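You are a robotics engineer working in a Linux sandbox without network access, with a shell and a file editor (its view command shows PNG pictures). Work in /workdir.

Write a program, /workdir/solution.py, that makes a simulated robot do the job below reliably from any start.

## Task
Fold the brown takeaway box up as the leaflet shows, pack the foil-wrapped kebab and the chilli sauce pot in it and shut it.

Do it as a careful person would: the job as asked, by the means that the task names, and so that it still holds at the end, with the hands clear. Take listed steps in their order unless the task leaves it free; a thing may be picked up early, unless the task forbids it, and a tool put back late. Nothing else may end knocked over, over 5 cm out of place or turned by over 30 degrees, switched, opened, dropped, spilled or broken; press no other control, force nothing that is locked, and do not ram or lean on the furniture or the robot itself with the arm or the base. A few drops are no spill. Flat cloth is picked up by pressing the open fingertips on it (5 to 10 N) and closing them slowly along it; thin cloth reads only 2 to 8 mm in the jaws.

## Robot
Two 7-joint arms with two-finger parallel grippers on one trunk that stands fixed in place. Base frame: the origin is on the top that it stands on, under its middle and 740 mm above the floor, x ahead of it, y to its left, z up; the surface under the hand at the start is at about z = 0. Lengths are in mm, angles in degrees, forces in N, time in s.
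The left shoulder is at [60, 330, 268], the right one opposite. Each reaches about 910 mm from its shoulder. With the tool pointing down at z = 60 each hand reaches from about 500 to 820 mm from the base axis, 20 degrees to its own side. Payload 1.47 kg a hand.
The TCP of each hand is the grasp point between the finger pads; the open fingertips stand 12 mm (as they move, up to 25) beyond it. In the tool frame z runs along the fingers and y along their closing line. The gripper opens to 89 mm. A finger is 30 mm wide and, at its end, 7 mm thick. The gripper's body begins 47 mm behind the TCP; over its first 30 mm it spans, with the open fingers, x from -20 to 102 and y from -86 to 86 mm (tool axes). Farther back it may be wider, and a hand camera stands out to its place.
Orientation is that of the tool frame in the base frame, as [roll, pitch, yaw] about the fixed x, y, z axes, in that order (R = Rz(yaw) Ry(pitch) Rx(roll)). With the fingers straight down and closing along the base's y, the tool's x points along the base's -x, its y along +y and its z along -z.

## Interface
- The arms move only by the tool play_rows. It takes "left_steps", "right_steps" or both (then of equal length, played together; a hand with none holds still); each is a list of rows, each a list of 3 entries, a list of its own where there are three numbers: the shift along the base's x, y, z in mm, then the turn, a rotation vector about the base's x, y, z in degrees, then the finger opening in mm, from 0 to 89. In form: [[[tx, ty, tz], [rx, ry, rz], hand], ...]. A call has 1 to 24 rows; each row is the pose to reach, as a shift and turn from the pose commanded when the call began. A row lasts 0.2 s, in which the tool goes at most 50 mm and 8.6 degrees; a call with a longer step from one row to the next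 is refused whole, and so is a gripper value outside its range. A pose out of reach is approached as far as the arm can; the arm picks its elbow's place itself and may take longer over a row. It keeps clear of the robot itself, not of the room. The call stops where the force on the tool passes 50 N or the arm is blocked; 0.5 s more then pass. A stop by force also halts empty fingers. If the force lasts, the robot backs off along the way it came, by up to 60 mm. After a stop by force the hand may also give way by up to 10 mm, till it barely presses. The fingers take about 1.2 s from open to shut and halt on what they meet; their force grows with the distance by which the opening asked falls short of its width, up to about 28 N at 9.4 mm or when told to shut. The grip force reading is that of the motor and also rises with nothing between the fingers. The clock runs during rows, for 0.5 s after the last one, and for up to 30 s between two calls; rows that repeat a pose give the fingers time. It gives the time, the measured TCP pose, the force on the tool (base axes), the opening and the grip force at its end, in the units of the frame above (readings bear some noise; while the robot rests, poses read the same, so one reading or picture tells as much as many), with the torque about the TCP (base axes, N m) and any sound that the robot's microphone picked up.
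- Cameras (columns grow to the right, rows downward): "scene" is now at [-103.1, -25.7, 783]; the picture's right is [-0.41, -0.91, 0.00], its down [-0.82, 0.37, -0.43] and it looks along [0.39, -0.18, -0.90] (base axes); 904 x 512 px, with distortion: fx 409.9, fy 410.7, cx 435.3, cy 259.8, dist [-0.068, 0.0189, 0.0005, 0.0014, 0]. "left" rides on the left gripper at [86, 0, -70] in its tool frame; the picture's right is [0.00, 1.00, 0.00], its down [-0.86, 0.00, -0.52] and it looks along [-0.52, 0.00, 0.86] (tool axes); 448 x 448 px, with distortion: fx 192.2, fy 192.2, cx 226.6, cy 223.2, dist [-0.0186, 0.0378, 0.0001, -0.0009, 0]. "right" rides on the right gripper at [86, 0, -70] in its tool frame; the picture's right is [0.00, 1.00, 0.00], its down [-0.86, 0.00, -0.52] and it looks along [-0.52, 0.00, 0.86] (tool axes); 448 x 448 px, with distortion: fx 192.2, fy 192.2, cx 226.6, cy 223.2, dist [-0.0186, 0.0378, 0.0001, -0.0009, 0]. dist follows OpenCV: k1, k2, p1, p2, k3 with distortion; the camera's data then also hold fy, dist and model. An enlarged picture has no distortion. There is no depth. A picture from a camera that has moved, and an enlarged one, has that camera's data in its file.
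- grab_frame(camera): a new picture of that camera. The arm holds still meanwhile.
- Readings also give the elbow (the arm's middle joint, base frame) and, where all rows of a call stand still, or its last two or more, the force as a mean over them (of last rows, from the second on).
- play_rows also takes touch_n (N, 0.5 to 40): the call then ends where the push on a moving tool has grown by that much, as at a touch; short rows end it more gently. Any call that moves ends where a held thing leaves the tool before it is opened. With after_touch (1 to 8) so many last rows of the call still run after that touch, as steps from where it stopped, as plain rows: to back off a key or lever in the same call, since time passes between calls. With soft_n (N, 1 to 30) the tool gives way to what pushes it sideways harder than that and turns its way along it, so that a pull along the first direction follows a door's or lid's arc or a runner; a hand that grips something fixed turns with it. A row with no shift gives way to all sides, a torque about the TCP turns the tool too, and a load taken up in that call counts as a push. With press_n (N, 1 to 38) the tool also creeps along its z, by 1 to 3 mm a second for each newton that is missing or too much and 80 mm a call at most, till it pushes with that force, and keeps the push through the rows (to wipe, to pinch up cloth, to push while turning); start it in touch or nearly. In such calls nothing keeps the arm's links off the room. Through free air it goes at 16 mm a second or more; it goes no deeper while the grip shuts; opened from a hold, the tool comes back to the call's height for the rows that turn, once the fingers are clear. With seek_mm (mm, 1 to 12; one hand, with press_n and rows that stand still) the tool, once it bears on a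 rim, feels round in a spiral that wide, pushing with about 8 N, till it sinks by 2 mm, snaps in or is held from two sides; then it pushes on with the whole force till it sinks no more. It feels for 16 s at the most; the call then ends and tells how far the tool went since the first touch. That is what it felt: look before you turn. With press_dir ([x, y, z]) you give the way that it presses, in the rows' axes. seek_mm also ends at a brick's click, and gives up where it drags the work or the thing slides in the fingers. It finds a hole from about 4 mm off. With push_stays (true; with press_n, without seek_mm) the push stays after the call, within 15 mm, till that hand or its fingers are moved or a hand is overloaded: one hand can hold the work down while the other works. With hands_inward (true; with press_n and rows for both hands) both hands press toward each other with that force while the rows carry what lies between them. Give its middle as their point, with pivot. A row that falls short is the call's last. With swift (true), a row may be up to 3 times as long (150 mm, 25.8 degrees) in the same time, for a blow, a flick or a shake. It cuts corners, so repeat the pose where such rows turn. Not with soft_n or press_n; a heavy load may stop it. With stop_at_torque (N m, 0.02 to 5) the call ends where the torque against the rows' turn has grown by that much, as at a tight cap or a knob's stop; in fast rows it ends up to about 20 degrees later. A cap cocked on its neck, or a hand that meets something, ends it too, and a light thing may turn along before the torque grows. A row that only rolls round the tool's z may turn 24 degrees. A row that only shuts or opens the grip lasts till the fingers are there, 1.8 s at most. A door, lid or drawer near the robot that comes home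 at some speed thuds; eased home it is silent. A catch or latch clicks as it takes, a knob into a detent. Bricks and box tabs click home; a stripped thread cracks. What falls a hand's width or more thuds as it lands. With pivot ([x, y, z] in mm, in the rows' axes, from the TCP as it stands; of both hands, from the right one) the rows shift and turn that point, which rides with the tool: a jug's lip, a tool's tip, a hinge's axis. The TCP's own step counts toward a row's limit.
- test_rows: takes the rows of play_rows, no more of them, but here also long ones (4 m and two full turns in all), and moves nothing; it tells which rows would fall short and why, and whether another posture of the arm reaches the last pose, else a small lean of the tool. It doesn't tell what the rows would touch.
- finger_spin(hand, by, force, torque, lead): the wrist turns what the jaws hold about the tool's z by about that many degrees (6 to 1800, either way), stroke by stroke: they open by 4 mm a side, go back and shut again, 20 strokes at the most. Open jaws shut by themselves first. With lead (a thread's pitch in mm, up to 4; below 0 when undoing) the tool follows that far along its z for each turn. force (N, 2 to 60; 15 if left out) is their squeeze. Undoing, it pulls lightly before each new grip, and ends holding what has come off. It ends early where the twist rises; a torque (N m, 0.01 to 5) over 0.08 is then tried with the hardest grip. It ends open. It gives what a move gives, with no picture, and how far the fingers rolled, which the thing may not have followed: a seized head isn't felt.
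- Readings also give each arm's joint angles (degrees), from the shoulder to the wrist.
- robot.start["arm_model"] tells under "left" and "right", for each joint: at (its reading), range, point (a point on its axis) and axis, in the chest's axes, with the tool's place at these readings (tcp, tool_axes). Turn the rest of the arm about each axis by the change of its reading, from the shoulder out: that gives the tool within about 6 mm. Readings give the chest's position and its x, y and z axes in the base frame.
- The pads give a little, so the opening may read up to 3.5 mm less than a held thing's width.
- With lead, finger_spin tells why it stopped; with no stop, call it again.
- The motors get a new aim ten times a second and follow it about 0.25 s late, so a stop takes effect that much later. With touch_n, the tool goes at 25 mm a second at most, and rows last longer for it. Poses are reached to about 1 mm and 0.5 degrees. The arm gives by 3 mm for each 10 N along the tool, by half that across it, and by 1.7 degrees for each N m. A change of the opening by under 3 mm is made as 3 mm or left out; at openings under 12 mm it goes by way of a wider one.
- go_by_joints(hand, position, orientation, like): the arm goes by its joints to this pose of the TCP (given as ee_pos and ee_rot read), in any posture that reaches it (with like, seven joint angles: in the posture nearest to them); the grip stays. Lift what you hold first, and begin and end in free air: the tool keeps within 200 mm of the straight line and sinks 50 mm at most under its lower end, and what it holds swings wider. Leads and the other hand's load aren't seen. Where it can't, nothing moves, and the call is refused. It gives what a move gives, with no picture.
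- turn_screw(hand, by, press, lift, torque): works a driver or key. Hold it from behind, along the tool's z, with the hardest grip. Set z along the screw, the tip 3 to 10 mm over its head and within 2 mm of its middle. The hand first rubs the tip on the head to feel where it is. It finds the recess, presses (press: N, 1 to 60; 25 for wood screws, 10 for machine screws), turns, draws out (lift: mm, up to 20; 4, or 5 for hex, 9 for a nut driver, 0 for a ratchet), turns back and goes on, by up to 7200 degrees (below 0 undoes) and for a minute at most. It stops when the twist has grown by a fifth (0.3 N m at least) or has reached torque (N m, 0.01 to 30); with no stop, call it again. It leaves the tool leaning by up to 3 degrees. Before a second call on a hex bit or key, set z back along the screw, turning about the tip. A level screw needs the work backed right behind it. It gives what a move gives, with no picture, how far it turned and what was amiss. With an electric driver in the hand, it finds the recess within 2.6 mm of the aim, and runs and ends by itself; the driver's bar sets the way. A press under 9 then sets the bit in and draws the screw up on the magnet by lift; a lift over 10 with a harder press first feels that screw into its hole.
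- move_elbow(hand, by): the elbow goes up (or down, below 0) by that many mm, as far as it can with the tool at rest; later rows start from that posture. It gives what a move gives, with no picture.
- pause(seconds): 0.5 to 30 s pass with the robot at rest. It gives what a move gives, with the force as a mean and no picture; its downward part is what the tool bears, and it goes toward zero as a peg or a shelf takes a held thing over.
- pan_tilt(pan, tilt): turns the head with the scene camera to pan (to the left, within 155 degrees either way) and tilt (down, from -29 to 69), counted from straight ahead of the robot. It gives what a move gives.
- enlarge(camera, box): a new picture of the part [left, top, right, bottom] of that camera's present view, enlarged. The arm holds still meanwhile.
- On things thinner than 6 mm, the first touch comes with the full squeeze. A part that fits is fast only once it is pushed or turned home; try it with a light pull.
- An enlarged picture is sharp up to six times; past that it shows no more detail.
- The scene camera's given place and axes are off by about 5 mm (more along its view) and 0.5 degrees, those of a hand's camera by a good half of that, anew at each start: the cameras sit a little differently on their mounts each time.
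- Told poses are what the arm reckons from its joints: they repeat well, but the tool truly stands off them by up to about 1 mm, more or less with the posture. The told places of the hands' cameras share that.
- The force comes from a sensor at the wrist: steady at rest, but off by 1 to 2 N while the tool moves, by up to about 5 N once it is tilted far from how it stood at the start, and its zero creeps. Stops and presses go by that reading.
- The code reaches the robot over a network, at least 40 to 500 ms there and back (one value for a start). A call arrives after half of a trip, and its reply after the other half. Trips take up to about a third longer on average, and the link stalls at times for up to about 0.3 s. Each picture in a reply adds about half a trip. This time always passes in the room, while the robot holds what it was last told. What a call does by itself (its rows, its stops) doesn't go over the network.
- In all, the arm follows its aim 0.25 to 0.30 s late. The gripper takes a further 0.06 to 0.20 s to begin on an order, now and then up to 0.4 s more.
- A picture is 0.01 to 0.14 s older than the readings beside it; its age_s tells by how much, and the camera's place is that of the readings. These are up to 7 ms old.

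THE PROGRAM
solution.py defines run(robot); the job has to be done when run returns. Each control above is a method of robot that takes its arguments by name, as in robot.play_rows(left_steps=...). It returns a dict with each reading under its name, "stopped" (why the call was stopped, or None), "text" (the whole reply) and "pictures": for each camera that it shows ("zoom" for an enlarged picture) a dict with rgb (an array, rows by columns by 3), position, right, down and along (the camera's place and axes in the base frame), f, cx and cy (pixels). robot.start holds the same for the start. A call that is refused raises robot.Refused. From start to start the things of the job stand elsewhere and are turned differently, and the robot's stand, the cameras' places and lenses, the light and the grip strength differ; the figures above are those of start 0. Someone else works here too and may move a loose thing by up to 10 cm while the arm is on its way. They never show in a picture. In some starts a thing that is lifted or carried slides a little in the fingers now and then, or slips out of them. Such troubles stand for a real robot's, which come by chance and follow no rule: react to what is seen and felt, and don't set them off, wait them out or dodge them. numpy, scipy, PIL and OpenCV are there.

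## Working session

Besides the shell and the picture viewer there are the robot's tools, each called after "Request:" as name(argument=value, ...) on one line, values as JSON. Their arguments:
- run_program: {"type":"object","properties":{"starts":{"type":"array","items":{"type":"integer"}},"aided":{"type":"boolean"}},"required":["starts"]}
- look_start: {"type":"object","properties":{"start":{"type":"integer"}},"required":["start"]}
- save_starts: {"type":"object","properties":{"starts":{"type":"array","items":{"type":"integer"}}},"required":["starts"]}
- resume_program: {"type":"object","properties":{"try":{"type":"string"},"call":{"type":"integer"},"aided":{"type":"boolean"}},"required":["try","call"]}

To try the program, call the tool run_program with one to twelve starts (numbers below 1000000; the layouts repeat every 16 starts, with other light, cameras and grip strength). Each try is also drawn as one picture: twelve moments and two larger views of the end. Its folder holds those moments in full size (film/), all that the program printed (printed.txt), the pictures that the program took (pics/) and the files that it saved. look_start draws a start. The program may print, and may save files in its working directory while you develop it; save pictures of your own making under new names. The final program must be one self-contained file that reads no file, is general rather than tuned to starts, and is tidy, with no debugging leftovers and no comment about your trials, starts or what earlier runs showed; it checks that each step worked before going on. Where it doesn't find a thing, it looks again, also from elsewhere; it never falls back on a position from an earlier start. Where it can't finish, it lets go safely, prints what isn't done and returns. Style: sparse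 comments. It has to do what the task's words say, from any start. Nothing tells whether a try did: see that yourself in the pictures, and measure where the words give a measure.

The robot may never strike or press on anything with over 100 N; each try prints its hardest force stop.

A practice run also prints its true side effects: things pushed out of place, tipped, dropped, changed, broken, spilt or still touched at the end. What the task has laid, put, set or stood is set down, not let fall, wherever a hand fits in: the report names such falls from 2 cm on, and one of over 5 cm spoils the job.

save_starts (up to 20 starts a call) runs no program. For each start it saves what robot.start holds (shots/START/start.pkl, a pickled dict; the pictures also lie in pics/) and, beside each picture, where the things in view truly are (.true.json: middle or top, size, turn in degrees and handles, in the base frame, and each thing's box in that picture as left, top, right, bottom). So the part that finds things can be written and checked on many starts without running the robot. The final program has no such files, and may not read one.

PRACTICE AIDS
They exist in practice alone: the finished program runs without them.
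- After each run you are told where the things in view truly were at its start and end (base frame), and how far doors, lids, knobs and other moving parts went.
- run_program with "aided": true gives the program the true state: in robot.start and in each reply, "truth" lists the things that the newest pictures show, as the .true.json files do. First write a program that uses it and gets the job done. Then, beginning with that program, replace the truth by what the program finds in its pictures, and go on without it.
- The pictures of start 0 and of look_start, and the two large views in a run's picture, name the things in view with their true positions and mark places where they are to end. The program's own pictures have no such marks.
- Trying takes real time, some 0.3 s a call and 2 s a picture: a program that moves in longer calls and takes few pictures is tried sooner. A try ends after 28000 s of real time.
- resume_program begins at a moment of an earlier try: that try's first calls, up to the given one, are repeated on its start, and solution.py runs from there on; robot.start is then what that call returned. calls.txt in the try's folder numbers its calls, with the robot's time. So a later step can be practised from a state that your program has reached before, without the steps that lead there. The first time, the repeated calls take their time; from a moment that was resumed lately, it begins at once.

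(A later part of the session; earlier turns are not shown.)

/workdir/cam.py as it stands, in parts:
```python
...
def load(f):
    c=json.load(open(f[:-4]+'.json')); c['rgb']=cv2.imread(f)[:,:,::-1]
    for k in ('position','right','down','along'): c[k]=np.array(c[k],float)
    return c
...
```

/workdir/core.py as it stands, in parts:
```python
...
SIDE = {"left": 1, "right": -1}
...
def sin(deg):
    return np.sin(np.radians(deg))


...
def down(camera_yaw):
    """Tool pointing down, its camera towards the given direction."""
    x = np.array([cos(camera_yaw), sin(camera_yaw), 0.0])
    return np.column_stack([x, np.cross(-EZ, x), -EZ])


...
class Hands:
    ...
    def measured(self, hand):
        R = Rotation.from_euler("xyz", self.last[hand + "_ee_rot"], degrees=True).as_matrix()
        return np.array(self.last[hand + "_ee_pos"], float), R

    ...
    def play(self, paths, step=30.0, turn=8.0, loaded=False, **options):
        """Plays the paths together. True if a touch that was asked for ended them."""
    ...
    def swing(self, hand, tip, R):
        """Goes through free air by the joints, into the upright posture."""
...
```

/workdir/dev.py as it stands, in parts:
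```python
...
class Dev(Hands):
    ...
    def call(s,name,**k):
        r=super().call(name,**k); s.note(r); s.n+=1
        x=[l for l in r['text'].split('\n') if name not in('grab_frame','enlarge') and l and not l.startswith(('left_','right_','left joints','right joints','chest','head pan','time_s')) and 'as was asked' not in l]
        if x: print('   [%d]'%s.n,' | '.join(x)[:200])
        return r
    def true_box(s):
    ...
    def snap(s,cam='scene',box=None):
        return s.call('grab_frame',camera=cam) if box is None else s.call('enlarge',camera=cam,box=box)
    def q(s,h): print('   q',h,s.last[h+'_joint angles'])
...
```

View /workdir/tmp/m16.png

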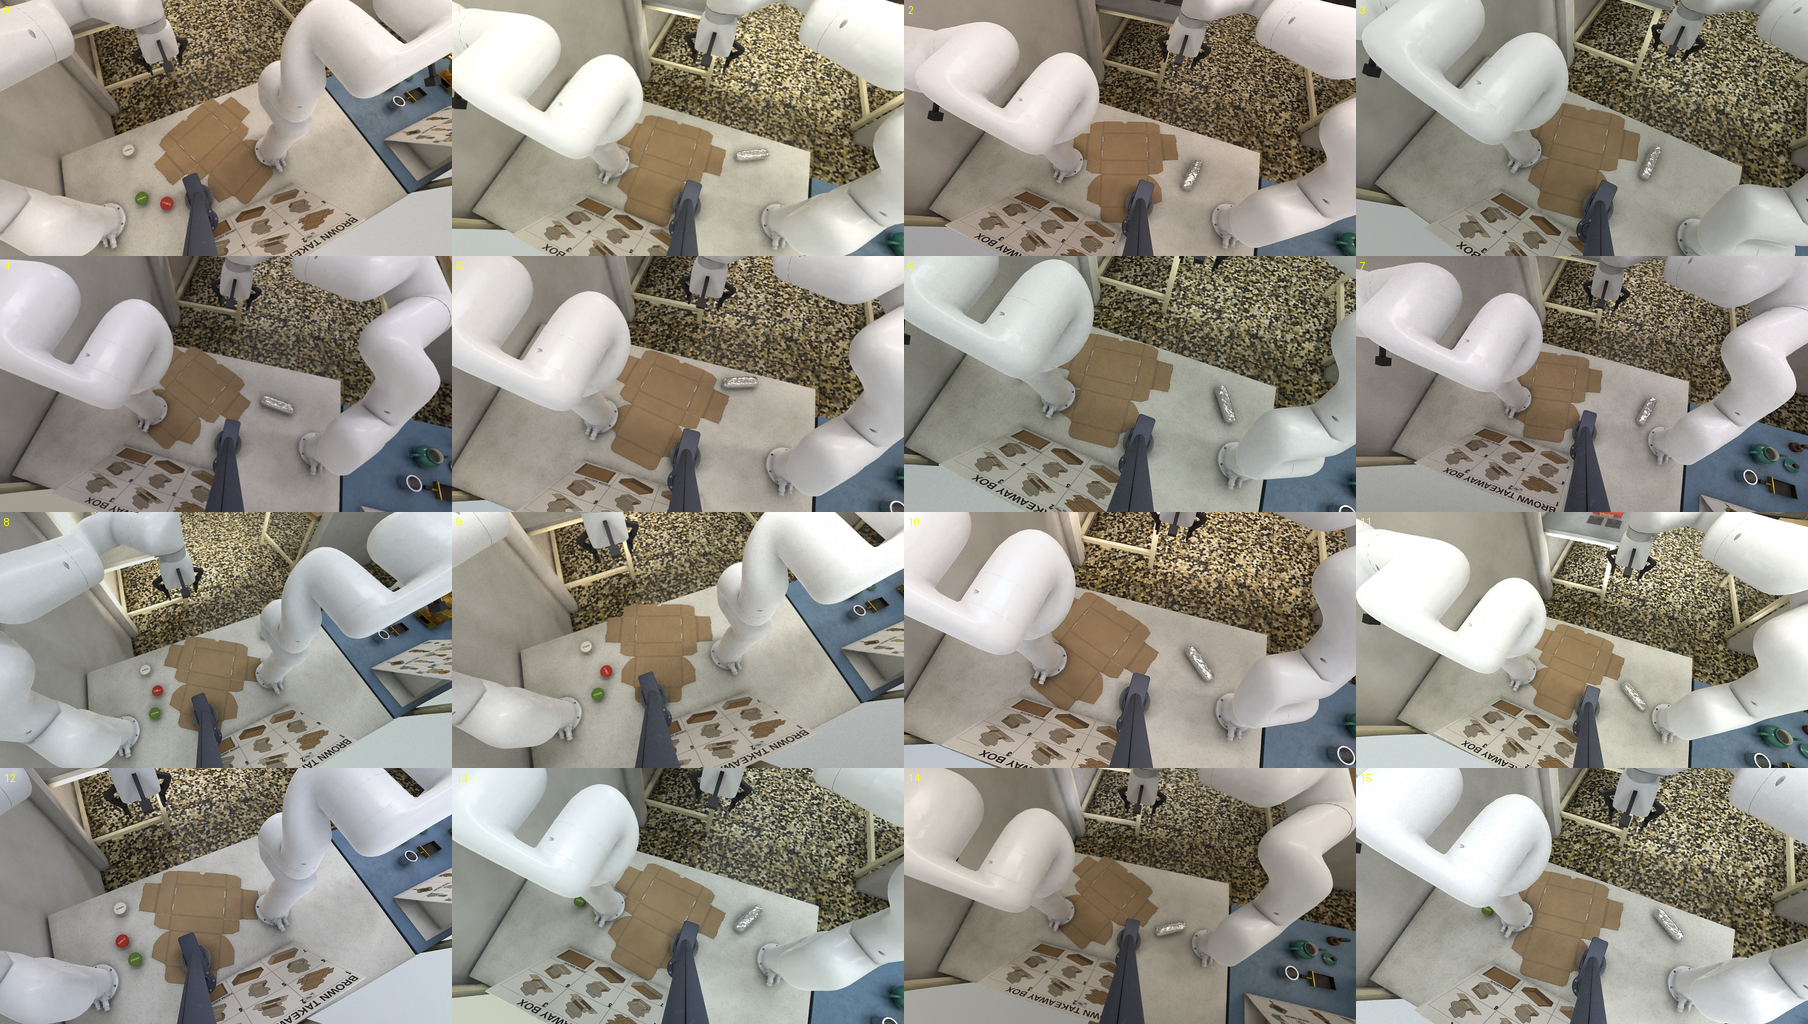

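```bash
cd /workdir && python3 - <<'EOF'
import json,pickle
for i in range(16):
    T={}
    for c in ('scene','left','right'):
        d=json.load(open(f'shots/{i}/pics/000_{c}.true.json'))
        for t in (d if isinstance(d,list) else d.get('things',d)):
            T[t['name']]=t
    S=pickle.load(open(f'shots/{i}/start.pkl','rb'))
    def g(n):
        t=T.get(n); return '%s(%d,%d,%d)'%(n[:3],*t['centre'][:2],t['yaw']-(90 if 'box' in n else 0)) if t else n[:3]+'?'
    print(i,*[g(n) for n in ('brown takeaway box','foil-wrapped kebab','chilli sauce pot','garlic sauce pot','pickle pot')],'| L',[round(x) for x in S['left_ee_pos']],'R',[round(x) for x in S['right_ee_pos']],'sh',[round(x) for x in S['arm_model']['left']['point'][0]], round(S['chest position'][2]),S['head pan, tilt'], [round(x) for x in S['pictures']['scene']['position']])
print(S.keys()); print(S['pictures']['scene'].keys())
EOF
sed -n '/^def run/,$p' runs/023_start1/solution.py; sed -n '/^def run/,$p' runs/034_start1/solution.py;  sed -n '/^def run/,$p' runs/035_start1/solution.py
```

```text
0 bro(226,-112,22) foi(216,-458,-158) chi(33,112,53) gar(285,190,90) pic? | L [387, -58, 286] R [68, -730, 260] sh [60, 330, 0] 268 [-24.3, 64.8] [-103, -26, 783]
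1 bro(207,136,1) foi(280,-190,116) chi(213,473,-95) gar(285,490,90) pic(85,490,90) | L [67, 624, 317] R [386, 68, 336] sh [60, 330, 0] 268 [19.8, 63.1] [-99, 22, 785]
2 bro(210,133,20) foi(185,-164,165) chi(166,462,50) gar(285,490,90) pic(85,490,90) | L [66, 624, 256] R [462, 25, 295] sh [60, 330, 0] 268 [20.9, 62.5] [-99, 23, 786]
3 bro(223,172,13) foi(234,-106,-3) chi(191,482,54) gar(285,490,90) pic(85,490,90) | L [66, 624, 314] R [534, 0, 241] sh [60, 330, 0] 268 [27.8, 64.7] [-105, 29, 783]
4 bro(233,170,-25) foi(200,-164,83) chi(187,456,82) gar(285,490,90) pic(85,490,90) | L [67, 623, 319] R [455, 87, 252] sh [60, 330, 0] 268 [13.9, 66.3] [-101, 15, 781]
5 bro(240,123,-9) foi(324,-135,-71) chi(198,460,-21) gar(285,490,90) pic(85,490,90) | L [66, 623, 320] R [459, 63, 241] sh [60, 330, 0] 268 [15.7, 65.9] [-101, 17, 781]
6 bro(246,185,7) foi(240,-250,29) chi(159,508,153) gar(285,490,90) pic(85,490,90) | L [66, 624, 261] R [513, 10, 313] sh [60, 330, 0] 268 [21.0, 68.2] [-106, 21, 779]
7 bro(222,207,9) foi(171,-240,-18) chi(156,563,-7) gar(285,490,90) pic(85,490,90) | L [66, 624, 263] R [459, 65, 263] sh [60, 330, 0] 268 [16.6, 67.7] [-104, 17, 780]
8 bro(217,-112,-32) foi(285,-443,137) chi(171,158,-98) gar(285,190,90) pic? | L [386, -69, 318] R [68, -731, 321] sh [60, 330, 0] 268 [-21.6, 61.0] [-98, -25, 787]
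9 bro(265,-114,-20) foi(183,-478,14) chi(158,138,15) gar(285,190,90) pic? | L [390, -34, 334] R [68, -731, 317] sh [60, 330, 0] 268 [-20.7, 67.0] [-104, -21, 781]
10 bro(217,190,-19) foi(193,-187,-135) chi(194,546,-157) gar(285,490,90) pic(85,490,90) | L [66, 624, 341] R [511, 20, 254] sh [60, 330, 0] 268 [16.5, 67.6] [-104, 17, 780]
11 bro(236,120,-4) foi(113,-177,54) chi(221,621,-136) gar(285,490,90) pic(85,490,90) | L [66, 624, 339] R [463, 5, 324] sh [60, 330, 0] 268 [18.3, 62.9] [-98, 20, 785]
12 bro(203,-92,-28) foi(189,-533,73) chi(164,214,-69) gar(285,190,90) pic? | L [390, -34, 332] R [69, -730, 300] sh [60, 330, 0] 268 [-24.3, 67.8] [-107, -24, 780]
13 bro(159,113,-9) foi(184,-204,149) chi(178,561,-80) gar(235,440,90) pic(35,440,90) | L [66, 624, 324] R [389, 46, 316] sh [60, 330, 0] 268 [19.4, 69.4] [-107, 19, 778]
14 bro(227,124,-27) foi(92,-166,-64) chi(281,561,-18) gar(285,490,90) pic(85,490,90) | L [66, 624, 341] R [458, 64, 272] sh [60, 330, 0] 268 [13.5, 69.1] [-105, 13, 778]
15 bro(184,177,8) foi(247,-222,56) chi(235,566,-114) gar(235,440,90) pic(35,440,90) | L [66, 624, 317] R [388, 52, 306] sh [60, 330, 0] 268 [23.1, 65.9] [-104, 24, 782]
dict_keys(['stopped', 'text', 'time_s', 'left_ee_pos', 'left_ee_rot', 'left_contact_force', 'left_wrist_torque', 'left_grip_width', 'left_finger_force', 'left_joint angles', 'left_elbow', 'right_ee_pos', 'right_ee_rot', 'right_contact_force', 'right_wrist_torque', 'right_grip_width', 'right_finger_force', 'right_joint angles', 'right_elbow', 'chest position', 'chest axes', 'head pan, tilt', 'pictures', 'arm_model'])
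dict_keys(['position', 'right', 'down', 'along', 'f', 'cx', 'cy', 'fy', 'dist', 'model', 'age_s', 'rgb'])
def run(robot):
    b=Dev(robot); f=b.true_box(); hand='left'; far='right'; s=f.side(hand)
    k=b.truth['foil-wrapped kebab']
    shift_kebab(b,far,np.array(k['centre']),k['yaw'],np.array([290,-340,0]),90)
    print(b.truth['foil-wrapped kebab'])
    raise_front(b,f,hand)
    b.move(far,(np.array([330,-400,220]),down(-60)))
    f=b.true_box()
    goal=Frame(295,10,-180*s)
    fr=[Frame(270,10,f.heading)]+[Frame(270+25*t,10,f.heading+(goal.heading-f.heading)*t) for t in np.linspace(0,1,19)[1:]]
    f=carry(b,hand,f,fr)
    b.tell('turned',hand); b.q(hand)
    t=f.side(far)
    hold(b,far,f.at(0,t*200,0),f.tool(t*90),80)
    b.tell('held',hand,far)
    b.move(hand,(None,None,50),(None,),(None,))
    b.move(hand,(b.pose(hand)[0]+f.R@[15,0,0],None,70),(b.pose(hand)[0]+f.R@[15,0,100],))
    b.tell('free',hand,far)
    raise_back(b,f,hand)
    b.snap()
def run(robot):
    b=Dev(robot); f=b.true_box(); L=hand='left'; R=far='right'; s=f.side(hand)
    b.opening[hand]=0; b.opening[far]=85
    t=f.side(far)
    hold(b,far,f.at(0,t*203,0),f.tool(t*90,0,t*14),88,26,soft_n=2)
    b.move(hand,(None,None,30),(None,),(None,))
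    b.move(hand,(b.pose(hand)[0]+f.R@[22,0,0],None,50),(b.pose(hand)[0]+f.R@[35,0,60],))
    f=b.true_box()
    overfold_front(b,f,hand,t*45)
    f=b.true_box()
    raise_back(b,f,hand,t*45)
    f=b.true_box()
    b.move(L,(f.at(-130,-20,60),),(f.at(-140,-230,120),),(f.at(0,-200,120),f.tool(-90)))
    take_front(b,f,L)
    release(b,R,110)
    f=carry(b,L,b.true_box(),[Frame(345,70,180)])
    b.tell('moved',L)
    fold_ears(b,f,R)
    f=carry(b,L,f,[Frame(345,20,180)])
    take_front(b,f,R)
    drop_front(b,f,L)
    b.shift(L,np.array([40,60,0.]))
    f=carry(b,R,f,[Frame(345,-30,180)])
    fold_ears(b,f,L)
    b.tell('end',R)
    b.snap()
def run(robot):
    b=Dev(robot); f=b.true_box(); L='left'; R='right'
    b.opening[L]=0; b.opening[R]=88
    f=carry(b,L,f,[Frame(345,30,195)])
    fold_ears(b,f,R)
    f=carry(b,L,f,[Frame(345,0,180)])
    take_front(b,f,R)
    drop_front(b,f,L)
    b.shift(L,np.array([0,60,0.]))
    f=carry(b,R,f,[Frame(345,-30,165)])
    fold_ears(b,f,L)
    b.tell('end',R)
    b.skip=('right',)
    roll_side(b,f,L)
    b.zoom(f.at(0,-60,30),150)
```

```bash
cd /workdir
cat core.py dev.py - > solution.py <<'EOF'
import pickle
def run(robot):
    b=Dev(robot); D=[]
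    def shot(cam,box=None):
        r=b.snap(cam,box); p=dict(next(iter(r['pictures'].values())) if box else r['pictures'][cam]); p['cam']=cam
        if cam!='scene': p['tool']=b.measured(cam)
        D.append(p)
    b.call('pan_tilt',pan=0,tilt=64)
    for h in sorted(SIDE,key=lambda h:abs(b.measured(h)[0][1]),reverse=True):
        b.swing(h,[340,SIDE[h]*340,290],down(0)); b.q(h)
    shot('scene'); shot('left'); shot('right'); shot('scene',[250,100,650,460]); f=b.true_box()
    b.play({h:[(np.array([310,SIDE[h]*250,270]),down(SIDE[h]*90))] for h in SIDE})
    b.call('pause',seconds=0.5)
    shot('left'); shot('right')
    pickle.dump(dict(D=D,truth=b.truth,box=(*f.origin[:2],f.heading)),open('survey.pkl','wb'))
EOF
```

```text
(no output)
```

Request:
run_program(starts=[0,1,2,3,4,5,6,7,8,9,10,11], aided=true)

```text
start 0: the program ran to its end; ended at 14 s after 11 calls; force stops 0; side effects: none; picture: runs/043_start0/film.png
truly, at the start (base frame, mm): brown takeaway box middle [226.0, -112.0, 1.0], turned 112.0 degrees; foil-wrapped kebab middle [216.0, -458.0, 15.0], turned -158.0 degrees; brown takeaway box inside top [222.0, -114.0, 2.0], turned 112.0 degrees; chilli sauce pot middle [33.0, 112.0, 14.0], turned 53.0 degrees; brown takeaway box front wall middle [313.0, -78.0, 1.0], turned to 0.0 degrees (shut 90.0, open 0.0); brown takeaway box left front ear middle [358.0, -196.0, 1.0], turned to -0.0 degrees (shut 90.0, open 0.0); brown takeaway box right front ear middle [265.0, 39.0, 1.0], turned to -0.0 degrees (shut 90.0, open 0.0); tea strainer middle [15.0, -965.0, 22.0], turned 90.0 degrees; brown takeaway box left outer wall middle [274.0, -234.0, 1.0], turned to 0.0 degrees (shut 90.0, open 0.0); brown takeaway box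 right outer wall middle [178.0, 10.0, 1.0], turned to 0.0 degrees (shut 90.0, open 0.0); brown takeaway box left wall top middle [286.0, -264.0, 1.0], turned to 0.0 degrees (shut 90.0, open 0.0); brown takeaway box right wall top middle [166.0, 40.0, 1.0], turned to 0.0 degrees (shut 90.0, open 0.0); brown takeaway box left inner wall middle [298.0, -294.0, 1.0], turned to 0.0 degrees (shut 90.0, open 0.0); garlic sauce pot middle [285.0, 190.0, 14.0], turned 90.0 degrees; brown takeaway box back wall middle [139.0, -147.0, 1.0], turned to -0.0 degrees (shut 90.0, open 0.0); brown takeaway box right inner wall middle [155.0, 69.0, 1.0], turned to 0.0 degrees (shut 90.0, open 0.0)
truly, at the end (base frame, mm): brown takeaway box middle [226.0, -112.0, 1.0], turned 112.0 degrees; foil-wrapped kebab middle [216.0, -458.0, 15.0], turned -158.0 degrees; brown takeaway box inside top [222.0, -114.0, 2.0], turned 112.0 degrees; chilli sauce pot middle [33.0, 112.0, 14.0], turned 53.0 degrees; garlic sauce pot middle [285.0, 190.0, 14.0], turned 90.0 degrees; brown takeaway box left wall top middle [286.0, -264.0, 1.0], turned to 0.0 degrees (shut 90.0, open 0.0); brown takeaway box left outer wall middle [274.0, -234.0, 1.0], turned to 0.0 degrees (shut 90.0, open 0.0); brown takeaway box left inner wall middle [298.0, -294.0, 1.0], turned to 0.0 degrees (shut 90.0, open 0.0); brown takeaway box left front ear middle [358.0, -196.0, 1.0], turned to -0.0 degrees (shut 90.0, open 0.0); brown takeaway box left back ear middle [187.0, -264.0, 1.0], turned to 0.0 degrees (shut 90.0, open 0.0); brown takeaway box front wall middle [313.0, -78.0, 1.0], turned to 0.0 degrees (shut 90.0, open 0.0); brown takeaway box back wall middle [139.0, -147.0, 1.0], turned to -0.0 degrees (shut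 90.0, open 0.0); brown takeaway box right front ear middle [265.0, 39.0, 1.0], turned to -0.0 degrees (shut 90.0, open 0.0); pickle pot middle [85.0, 190.0, 14.0], turned 90.0 degrees; brown takeaway box left lid wing middle [93.0, -288.0, 1.0], turned to 0.0 degrees (shut 90.0, open 0.0); brown takeaway box right inner wall middle [155.0, 69.0, 1.0], turned to 0.0 degrees (shut 90.0, open 0.0)
truly, parts that move: brown takeaway box front wall turns from 90 (shut) to 0 (open) degrees: 0 at the start, 0 to 0 on the way, 0 at the end; brown takeaway box left front ear turns from 90 (shut) to 0 (open) degrees: -0 at the start, -0 to -0 on the way, -0 at the end; brown takeaway box right front ear turns from 90 (shut) to 0 (open) degrees: -0 at the start, -0 to -0 on the way, -0 at the end; brown takeaway box left outer wall turns from 90 (shut) to 0 (open) degrees: 0 at the start, 0 to 0 on the way, 0 at the end; brown takeaway box right outer wall turns from 90 (shut) to 0 (open) degrees: 0 at the start, 0 to 0 on the way, 0 at the end; brown takeaway box left wall top turns from 90 (shut) to 0 (open) degrees: 0 at the start, 0 to 0 on the way, 0 at the end; brown takeaway box right wall top turns from 90 (shut) to 0 (open) degrees: 0 at the start, 0 to 0 on the way, 0 at the end; brown takeaway box left inner wall turns from 90 (shut) to 0 (open) degrees: 0 at the start, 0 to 0 on the way, 0 at the end
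   q right [-1.7, -39.9, -0.1, 138.9, -0.2, 80.7, -2.0]
   q left [-2.8, -39.5, 0.5, 138.7, 0.5, 81.0, -2.3]

start 1: the program ran to its end; ended at 12 s after 11 calls; force stops 0; side effects: none; picture: runs/043_start1/film.png
truly, at the start (base frame, mm): brown takeaway box middle [207.0, 136.0, 1.0], turned 91.0 degrees; foil-wrapped kebab middle [280.0, -190.0, 15.0], turned 116.0 degrees; brown takeaway box inside top [203.0, 136.0, 2.0], turned 91.0 degrees; chilli sauce pot middle [213.0, 473.0, 14.0], turned -95.0 degrees; pickle pot middle [85.0, 490.0, 14.0], turned 90.0 degrees; brown takeaway box left front ear middle [302.0, 12.0, 1.0], turned to -0.0 degrees (shut 90.0, open 0.0); brown takeaway box front wall middle [300.0, 139.0, 1.0], turned to 0.0 degrees (shut 90.0, open 0.0); brown takeaway box left outer wall middle [210.0, 6.0, 1.0], turned to 0.0 degrees (shut 90.0, open 0.0); brown takeaway box left wall top middle [211.0, -27.0, 1.0], turned to 0.0 degrees (shut 90.0, open 0.0); garlic sauce pot middle [285.0, 490.0, 14.0], turned 90.0 degrees; brown takeaway box left inner wall middle [212.0, -59.0, 1.0], turned to 0.0 degrees (shut 90.0, open 0.0); brown takeaway box right front ear middle [295.0, 266.0, 1.0], turned to -0.0 degrees (shut 90.0, open 0.0); brown takeaway box right outer wall middle [203.0, 267.0, 1.0], turned to 0.0 degrees (shut 90.0, open 0.0); brown takeaway box left back ear middle [118.0, 7.0, 1.0], turned to 0.0 degrees (shut 90.0, open 0.0); brown takeaway box back wall middle [113.0, 134.0, 1.0], turned to -0.0 degrees (shut 90.0, open 0.0); brown takeaway box right wall top middle [203.0, 300.0, 1.0], turned to 0.0 degrees (shut 90.0, open 0.0)
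truly, at the end (base frame, mm): brown takeaway box middle [207.0, 136.0, 1.0], turned 91.0 degrees; foil-wrapped kebab middle [280.0, -190.0, 15.0], turned 116.0 degrees; brown takeaway box inside top [203.0, 136.0, 2.0], turned 91.0 degrees; chilli sauce pot middle [213.0, 473.0, 14.0], turned -95.0 degrees; brown takeaway box right front ear middle [295.0, 266.0, 1.0], turned to -0.0 degrees (shut 90.0, open 0.0); brown takeaway box right outer wall middle [203.0, 267.0, 1.0], turned to 0.0 degrees (shut 90.0, open 0.0); brown takeaway box front wall middle [300.0, 139.0, 1.0], turned to 0.0 degrees (shut 90.0, open 0.0); brown takeaway box right wall top middle [203.0, 300.0, 1.0], turned to 0.0 degrees (shut 90.0, open 0.0); brown takeaway box right inner wall middle [202.0, 332.0, 1.0], turned to 0.0 degrees (shut 90.0, open 0.0); brown takeaway box right back ear middle [112.0, 261.0, 1.0], turned to 0.0 degrees (shut 90.0, open 0.0); brown takeaway box left inner wall middle [212.0, -59.0, 1.0], turned to 0.0 degrees (shut 90.0, open 0.0); garlic sauce pot middle [285.0, 490.0, 14.0], turned 90.0 degrees; brown takeaway box back wall middle [113.0, 134.0, 1.0], turned to -0.0 degrees (shut 90.0, open 0.0); brown takeaway box left front ear middle [302.0, 12.0, 1.0], turned to -0.0 degrees (shut 90.0, open 0.0); brown takeaway box left wall top middle [211.0, -27.0, 1.0], turned to 0.0 degrees (shut 90.0, open 0.0); brown takeaway box left outer wall middle [210.0, 6.0, 1.0], turned to 0.0 degrees (shut 90.0, open 0.0)
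truly, parts that move: brown takeaway box left front ear turns from 90 (shut) to 0 (open) degrees: -0 at the start, -0 to -0 on the way, -0 at the end; brown takeaway box front wall turns from 90 (shut) to 0 (open) degrees: 0 at the start, 0 to 0 on the way, 0 at the end; brown takeaway box left outer wall turns from 90 (shut) to 0 (open) degrees: 0 at the start, 0 to 0 on the way, 0 at the end; brown takeaway box left wall top turns from 90 (shut) to 0 (open) degrees: 0 at the start, 0 to 0 on the way, 0 at the end; brown takeaway box left inner wall turns from 90 (shut) to 0 (open) degrees: 0 at the start, 0 to 0 on the way, 0 at the end; brown takeaway box right front ear turns from 90 (shut) to 0 (open) degrees: -0 at the start, -0 to -0 on the way, -0 at the end; brown takeaway box right outer wall turns from 90 (shut) to 0 (open) degrees: 0 at the start, 0 to 0 on the way, 0 at the end; brown takeaway box left back ear turns from 90 (shut) to 0 (open) degrees: 0 at the start, 0 to 0 on the way, 0 at the end
   q left [-2.2, -39.4, 0.2, 138.6, 0.0, 80.9, -2.1]
   q right [-2.9, -39.7, 0.4, 138.9, 0.5, 80.8, -2.6]

start 2: the program ran to its end; ended at 12 s after 11 calls; force stops 0; side effects: none; picture: runs/043_start2/film.png
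truly, at the start (base frame, mm): brown takeaway box middle [210.0, 133.0, 1.0], turned 110.0 degrees; foil-wrapped kebab middle [185.0, -164.0, 15.0], turned 165.0 degrees; brown takeaway box inside top [207.0, 132.0, 2.0], turned 110.0 degrees; chilli sauce pot middle [166.0, 462.0, 14.0], turned 50.0 degrees; pickle pot middle [85.0, 490.0, 14.0], turned 90.0 degrees; brown takeaway box left front ear middle [340.0, 45.0, 1.0], turned to -0.0 degrees (shut 90.0, open 0.0); garlic sauce pot middle [285.0, 490.0, 14.0], turned 90.0 degrees; brown takeaway box left inner wall middle [276.0, -51.0, 1.0], turned to 0.0 degrees (shut 90.0, open 0.0); brown takeaway box left wall top middle [265.0, -21.0, 1.0], turned to 0.0 degrees (shut 90.0, open 0.0); brown takeaway box left outer wall middle [254.0, 10.0, 1.0], turned to 0.0 degrees (shut 90.0, open 0.0); brown takeaway box front wall middle [298.0, 164.0, 1.0], turned to 0.0 degrees (shut 90.0, open 0.0); brown takeaway box right inner wall middle [145.0, 317.0, 1.0], turned to 0.0 degrees (shut 90.0, open 0.0); brown takeaway box left back ear middle [166.0, -17.0, 1.0], turned to 0.0 degrees (shut 90.0, open 0.0); brown takeaway box right wall top middle [155.0, 287.0, 1.0], turned to 0.0 degrees (shut 90.0, open 0.0); brown takeaway box right front ear middle [254.0, 283.0, 1.0], turned to -0.0 degrees (shut 90.0, open 0.0)
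truly, at the end (base frame, mm): brown takeaway box middle [210.0, 133.0, 1.0], turned 110.0 degrees; foil-wrapped kebab middle [185.0, -164.0, 15.0], turned 165.0 degrees; brown takeaway box inside top [207.0, 132.0, 2.0], turned 110.0 degrees; chilli sauce pot middle [166.0, 462.0, 14.0], turned 50.0 degrees; brown takeaway box right front ear middle [254.0, 283.0, 1.0], turned to -0.0 degrees (shut 90.0, open 0.0); brown takeaway box front wall middle [298.0, 164.0, 1.0], turned to 0.0 degrees (shut 90.0, open 0.0); brown takeaway box right outer wall middle [166.0, 256.0, 1.0], turned to 0.0 degrees (shut 90.0, open 0.0); brown takeaway box right wall top middle [155.0, 287.0, 1.0], turned to 0.0 degrees (shut 90.0, open 0.0); brown takeaway box right inner wall middle [145.0, 317.0, 1.0], turned to 0.0 degrees (shut 90.0, open 0.0); brown takeaway box left inner wall middle [276.0, -51.0, 1.0], turned to 0.0 degrees (shut 90.0, open 0.0); brown takeaway box left front ear middle [340.0, 45.0, 1.0], turned to -0.0 degrees (shut 90.0, open 0.0); garlic sauce pot middle [285.0, 490.0, 14.0], turned 90.0 degrees; brown takeaway box right back ear middle [81.0, 221.0, 1.0], turned to 0.0 degrees (shut 90.0, open 0.0); brown takeaway box left wall top middle [265.0, -21.0, 1.0], turned to 0.0 degrees (shut 90.0, open 0.0); brown takeaway box back wall middle [122.0, 102.0, 1.0], turned to -0.0 degrees (shut 90.0, open 0.0); brown takeaway box left outer wall middle [254.0, 10.0, 1.0], turned to 0.0 degrees (shut 90.0, open 0.0)
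truly, parts that move: brown takeaway box left front ear turns from 90 (shut) to 0 (open) degrees: -0 at the start, -0 to -0 on the way, -0 at the end; brown takeaway box left inner wall turns from 90 (shut) to 0 (open) degrees: 0 at the start, 0 to 0 on the way, 0 at the end; brown takeaway box left wall top turns from 90 (shut) to 0 (open) degrees: 0 at the start, 0 to 0 on the way, 0 at the end; brown takeaway box left outer wall turns from 90 (shut) to 0 (open) degrees: 0 at the start, 0 to 0 on the way, 0 at the end; brown takeaway box front wall turns from 90 (shut) to 0 (open) degrees: 0 at the start, 0 to 0 on the way, 0 at the end; brown takeaway box right inner wall turns from 90 (shut) to 0 (open) degrees: 0 at the start, 0 to 0 on the way, 0 at the end; brown takeaway box left back ear turns from 90 (shut) to 0 (open) degrees: 0 at the start, 0 to 0 on the way, 0 at the end; brown takeaway box right wall top turns from 90 (shut) to 0 (open) degrees: 0 at the start, 0 to 0 on the way, 0 at the end
   q left [-1.9, -39.6, 0.0, 138.7, 0.0, 81.0, -2.3]
   q right [-2.2, -39.8, 0.2, 138.9, 0.0, 80.7, -2.1]

start 3: the program ran to its end; ended at 12 s after 11 calls; force stops 0; side effects: none; picture: runs/043_start3/film.png
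truly, at the start (base frame, mm): brown takeaway box middle [223.0, 172.0, 1.0], turned 103.0 degrees; foil-wrapped kebab middle [234.0, -106.0, 15.0], turned -3.0 degrees; brown takeaway box inside top [219.0, 171.0, 2.0], turned 103.0 degrees; chilli sauce pot middle [191.0, 482.0, 14.0], turned 54.0 degrees; brown takeaway box left front ear middle [342.0, 70.0, 1.0], turned to -0.0 degrees (shut 90.0, open 0.0); pickle pot middle [85.0, 490.0, 14.0], turned 90.0 degrees; brown takeaway box left inner wall middle [268.0, -18.0, 1.0], turned to 0.0 degrees (shut 90.0, open 0.0); brown takeaway box left wall top middle [261.0, 13.0, 1.0], turned to 0.0 degrees (shut 90.0, open 0.0); brown takeaway box left outer wall middle [253.0, 45.0, 1.0], turned to 0.0 degrees (shut 90.0, open 0.0); brown takeaway box front wall middle [314.0, 193.0, 1.0], turned to 0.0 degrees (shut 90.0, open 0.0); garlic sauce pot middle [285.0, 490.0, 14.0], turned 90.0 degrees; brown takeaway box right inner wall middle [178.0, 362.0, 1.0], turned to 0.0 degrees (shut 90.0, open 0.0); brown takeaway box left back ear middle [163.0, 27.0, 1.0], turned to 0.0 degrees (shut 90.0, open 0.0); brown takeaway box right wall top middle [186.0, 331.0, 1.0], turned to 0.0 degrees (shut 90.0, open 0.0)
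truly, at the end (base frame, mm): brown takeaway box middle [223.0, 172.0, 1.0], turned 103.0 degrees; foil-wrapped kebab middle [234.0, -106.0, 15.0], turned -3.0 degrees; brown takeaway box inside top [219.0, 171.0, 2.0], turned 103.0 degrees; chilli sauce pot middle [191.0, 482.0, 14.0], turned 54.0 degrees; brown takeaway box front wall middle [314.0, 193.0, 1.0], turned to 0.0 degrees (shut 90.0, open 0.0); brown takeaway box right front ear middle [284.0, 316.0, 1.0], turned to -0.0 degrees (shut 90.0, open 0.0); brown takeaway box right outer wall middle [193.0, 299.0, 1.0], turned to 0.0 degrees (shut 90.0, open 0.0); brown takeaway box right wall top middle [186.0, 331.0, 1.0], turned to 0.0 degrees (shut 90.0, open 0.0); brown takeaway box right inner wall middle [178.0, 362.0, 1.0], turned to 0.0 degrees (shut 90.0, open 0.0); brown takeaway box left front ear middle [342.0, 70.0, 1.0], turned to -0.0 degrees (shut 90.0, open 0.0); brown takeaway box back wall middle [132.0, 150.0, 1.0], turned to -0.0 degrees (shut 90.0, open 0.0); brown takeaway box right back ear middle [105.0, 274.0, 1.0], turned to 0.0 degrees (shut 90.0, open 0.0); brown takeaway box left outer wall middle [253.0, 45.0, 1.0], turned to 0.0 degrees (shut 90.0, open 0.0); garlic sauce pot middle [285.0, 490.0, 14.0], turned 90.0 degrees; brown takeaway box left inner wall middle [268.0, -18.0, 1.0], turned to 0.0 degrees (shut 90.0, open 0.0); brown takeaway box left wall top middle [261.0, 13.0, 1.0], turned to 0.0 degrees (shut 90.0, open 0.0)
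truly, parts that move: brown takeaway box left front ear turns from 90 (shut) to 0 (open) degrees: -0 at the start, -0 to -0 on the way, -0 at the end; brown takeaway box left inner wall turns from 90 (shut) to 0 (open) degrees: 0 at the start, 0 to 0 on the way, 0 at the end; brown takeaway box left wall top turns from 90 (shut) to 0 (open) degrees: 0 at the start, 0 to 0 on the way, 0 at the end; brown takeaway box left outer wall turns from 90 (shut) to 0 (open) degrees: 0 at the start, 0 to 0 on the way, 0 at the end; brown takeaway box front wall turns from 90 (shut) to 0 (open) degrees: 0 at the start, 0 to 0 on the way, 0 at the end; brown takeaway box right inner wall turns from 90 (shut) to 0 (open) degrees: 0 at the start, 0 to 0 on the way, 0 at the end; brown takeaway box left back ear turns from 90 (shut) to 0 (open) degrees: 0 at the start, 0 to 0 on the way, 0 at the end; brown takeaway box right wall top turns from 90 (shut) to 0 (open) degrees: 0 at the start, 0 to 0 on the way, 0 at the end
   q left [-1.9, -39.3, -0.1, 138.5, 0.0, 81.0, -2.3]
   q right [-2.1, -39.7, 0.0, 138.7, 0.1, 80.9, -1.9]

start 4: the program ran to its end; ended at 16 s after 11 calls; force stops 0; side effects: none; picture: runs/043_start4/film.png
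truly, at the start (base frame, mm): brown takeaway box middle [233.0, 170.0, 1.0], turned 65.0 degrees; foil-wrapped kebab middle [200.0, -164.0, 15.0], turned 83.0 degrees; brown takeaway box inside top [229.0, 171.0, 2.0], turned 65.0 degrees; chilli sauce pot middle [187.0, 456.0, 14.0], turned 82.0 degrees; brown takeaway box front wall middle [317.0, 130.0, 1.0], turned to 0.0 degrees (shut 90.0, open 0.0); brown takeaway box right front ear middle [370.0, 246.0, 1.0], turned to -0.0 degrees (shut 90.0, open 0.0); brown takeaway box left front ear middle [263.0, 16.0, 1.0], turned to -0.0 degrees (shut 90.0, open 0.0); pickle pot middle [85.0, 490.0, 14.0], turned 90.0 degrees; brown takeaway box right outer wall middle [288.0, 288.0, 1.0], turned to 0.0 degrees (shut 90.0, open 0.0); brown takeaway box right wall top middle [302.0, 318.0, 1.0], turned to 0.0 degrees (shut 90.0, open 0.0); brown takeaway box left outer wall middle [177.0, 51.0, 1.0], turned to 0.0 degrees (shut 90.0, open 0.0); brown takeaway box right inner wall middle [315.0, 347.0, 1.0], turned to 0.0 degrees (shut 90.0, open 0.0); brown takeaway box left wall top middle [164.0, 22.0, 1.0], turned to 0.0 degrees (shut 90.0, open 0.0); garlic sauce pot middle [285.0, 490.0, 14.0], turned 90.0 degrees; brown takeaway box left inner wall middle [150.0, -7.0, 1.0], turned to 0.0 degrees (shut 90.0, open 0.0); brown takeaway box back wall middle [148.0, 209.0, 1.0], turned to -0.0 degrees (shut 90.0, open 0.0)
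truly, at the end (base frame, mm): brown takeaway box middle [233.0, 170.0, 1.0], turned 65.0 degrees; foil-wrapped kebab middle [200.0, -164.0, 15.0], turned 83.0 degrees; brown takeaway box inside top [229.0, 171.0, 2.0], turned 65.0 degrees; chilli sauce pot middle [187.0, 456.0, 14.0], turned 82.0 degrees; brown takeaway box right outer wall middle [288.0, 288.0, 1.0], turned to 0.0 degrees (shut 90.0, open 0.0); brown takeaway box right front ear middle [370.0, 246.0, 1.0], turned to -0.0 degrees (shut 90.0, open 0.0); brown takeaway box right wall top middle [302.0, 318.0, 1.0], turned to 0.0 degrees (shut 90.0, open 0.0); brown takeaway box right inner wall middle [315.0, 347.0, 1.0], turned to 0.0 degrees (shut 90.0, open 0.0); brown takeaway box front wall middle [317.0, 130.0, 1.0], turned to 0.0 degrees (shut 90.0, open 0.0); brown takeaway box right back ear middle [203.0, 323.0, 1.0], turned to 0.0 degrees (shut 90.0, open 0.0); brown takeaway box back wall middle [148.0, 209.0, 1.0], turned to -0.0 degrees (shut 90.0, open 0.0); garlic sauce pot middle [285.0, 490.0, 14.0], turned 90.0 degrees; brown takeaway box right lid wing middle [111.0, 354.0, 1.0], turned to 0.0 degrees (shut 90.0, open 0.0); brown takeaway box left front ear middle [263.0, 16.0, 1.0], turned to -0.0 degrees (shut 90.0, open 0.0); brown takeaway box left outer wall middle [177.0, 51.0, 1.0], turned to 0.0 degrees (shut 90.0, open 0.0); brown takeaway box lid middle [64.0, 248.0, 1.0], turned to 0.0 degrees (shut 90.0, open 0.0)
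truly, parts that move: brown takeaway box front wall turns from 90 (shut) to 0 (open) degrees: 0 at the start, 0 to 0 on the way, 0 at the end; brown takeaway box right front ear turns from 90 (shut) to 0 (open) degrees: -0 at the start, -0 to -0 on the way, -0 at the end; brown takeaway box left front ear turns from 90 (shut) to 0 (open) degrees: -0 at the start, -0 to -0 on the way, -0 at the end; brown takeaway box right outer wall turns from 90 (shut) to 0 (open) degrees: 0 at the start, 0 to 0 on the way, 0 at the end; brown takeaway box right wall top turns from 90 (shut) to 0 (open) degrees: 0 at the start, 0 to 0 on the way, 0 at the end; brown takeaway box left outer wall turns from 90 (shut) to 0 (open) degrees: 0 at the start, 0 to 0 on the way, 0 at the end; brown takeaway box right inner wall turns from 90 (shut) to 0 (open) degrees: 0 at the start, 0 to 0 on the way, 0 at the end; brown takeaway box left wall top turns from 90 (shut) to 0 (open) degrees: 0 at the start, 0 to 0 on the way, 0 at the end
   q left [-2.3, -39.8, 0.3, 138.9, 0.1, 80.7, -2.2]
   q right [-3.2, -39.6, 0.9, 138.7, 0.4, 80.9, -2.3]

start 5: the program ran to its end; ended at 15 s after 11 calls; force stops 0; side effects: none; picture: runs/043_start5/film.png
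truly, at the start (base frame, mm): brown takeaway box middle [240.0, 123.0, 1.0], turned 81.0 degrees; foil-wrapped kebab middle [324.0, -135.0, 15.0], turned -71.0 degrees; brown takeaway box inside top [236.0, 124.0, 2.0], turned 81.0 degrees; chilli sauce pot middle [198.0, 460.0, 14.0], turned -21.0 degrees; brown takeaway box front wall middle [332.0, 109.0, 1.0], turned to 0.0 degrees (shut 90.0, open 0.0); brown takeaway box left front ear middle [311.0, -16.0, 1.0], turned to -0.0 degrees (shut 90.0, open 0.0); brown takeaway box right front ear middle [351.0, 234.0, 1.0], turned to -0.0 degrees (shut 90.0, open 0.0); pickle pot middle [85.0, 490.0, 14.0], turned 90.0 degrees; brown takeaway box left outer wall middle [219.0, -6.0, 1.0], turned to 0.0 degrees (shut 90.0, open 0.0); brown takeaway box left wall top middle [214.0, -38.0, 1.0], turned to 0.0 degrees (shut 90.0, open 0.0); brown takeaway box right outer wall middle [261.0, 253.0, 1.0], turned to 0.0 degrees (shut 90.0, open 0.0); brown takeaway box left inner wall middle [209.0, -69.0, 1.0], turned to 0.0 degrees (shut 90.0, open 0.0); brown takeaway box right wall top middle [266.0, 285.0, 1.0], turned to 0.0 degrees (shut 90.0, open 0.0); brown takeaway box right inner wall middle [271.0, 316.0, 1.0], turned to 0.0 degrees (shut 90.0, open 0.0); garlic sauce pot middle [285.0, 490.0, 14.0], turned 90.0 degrees; brown takeaway box back wall middle [148.0, 138.0, 1.0], turned to -0.0 degrees (shut 90.0, open 0.0)
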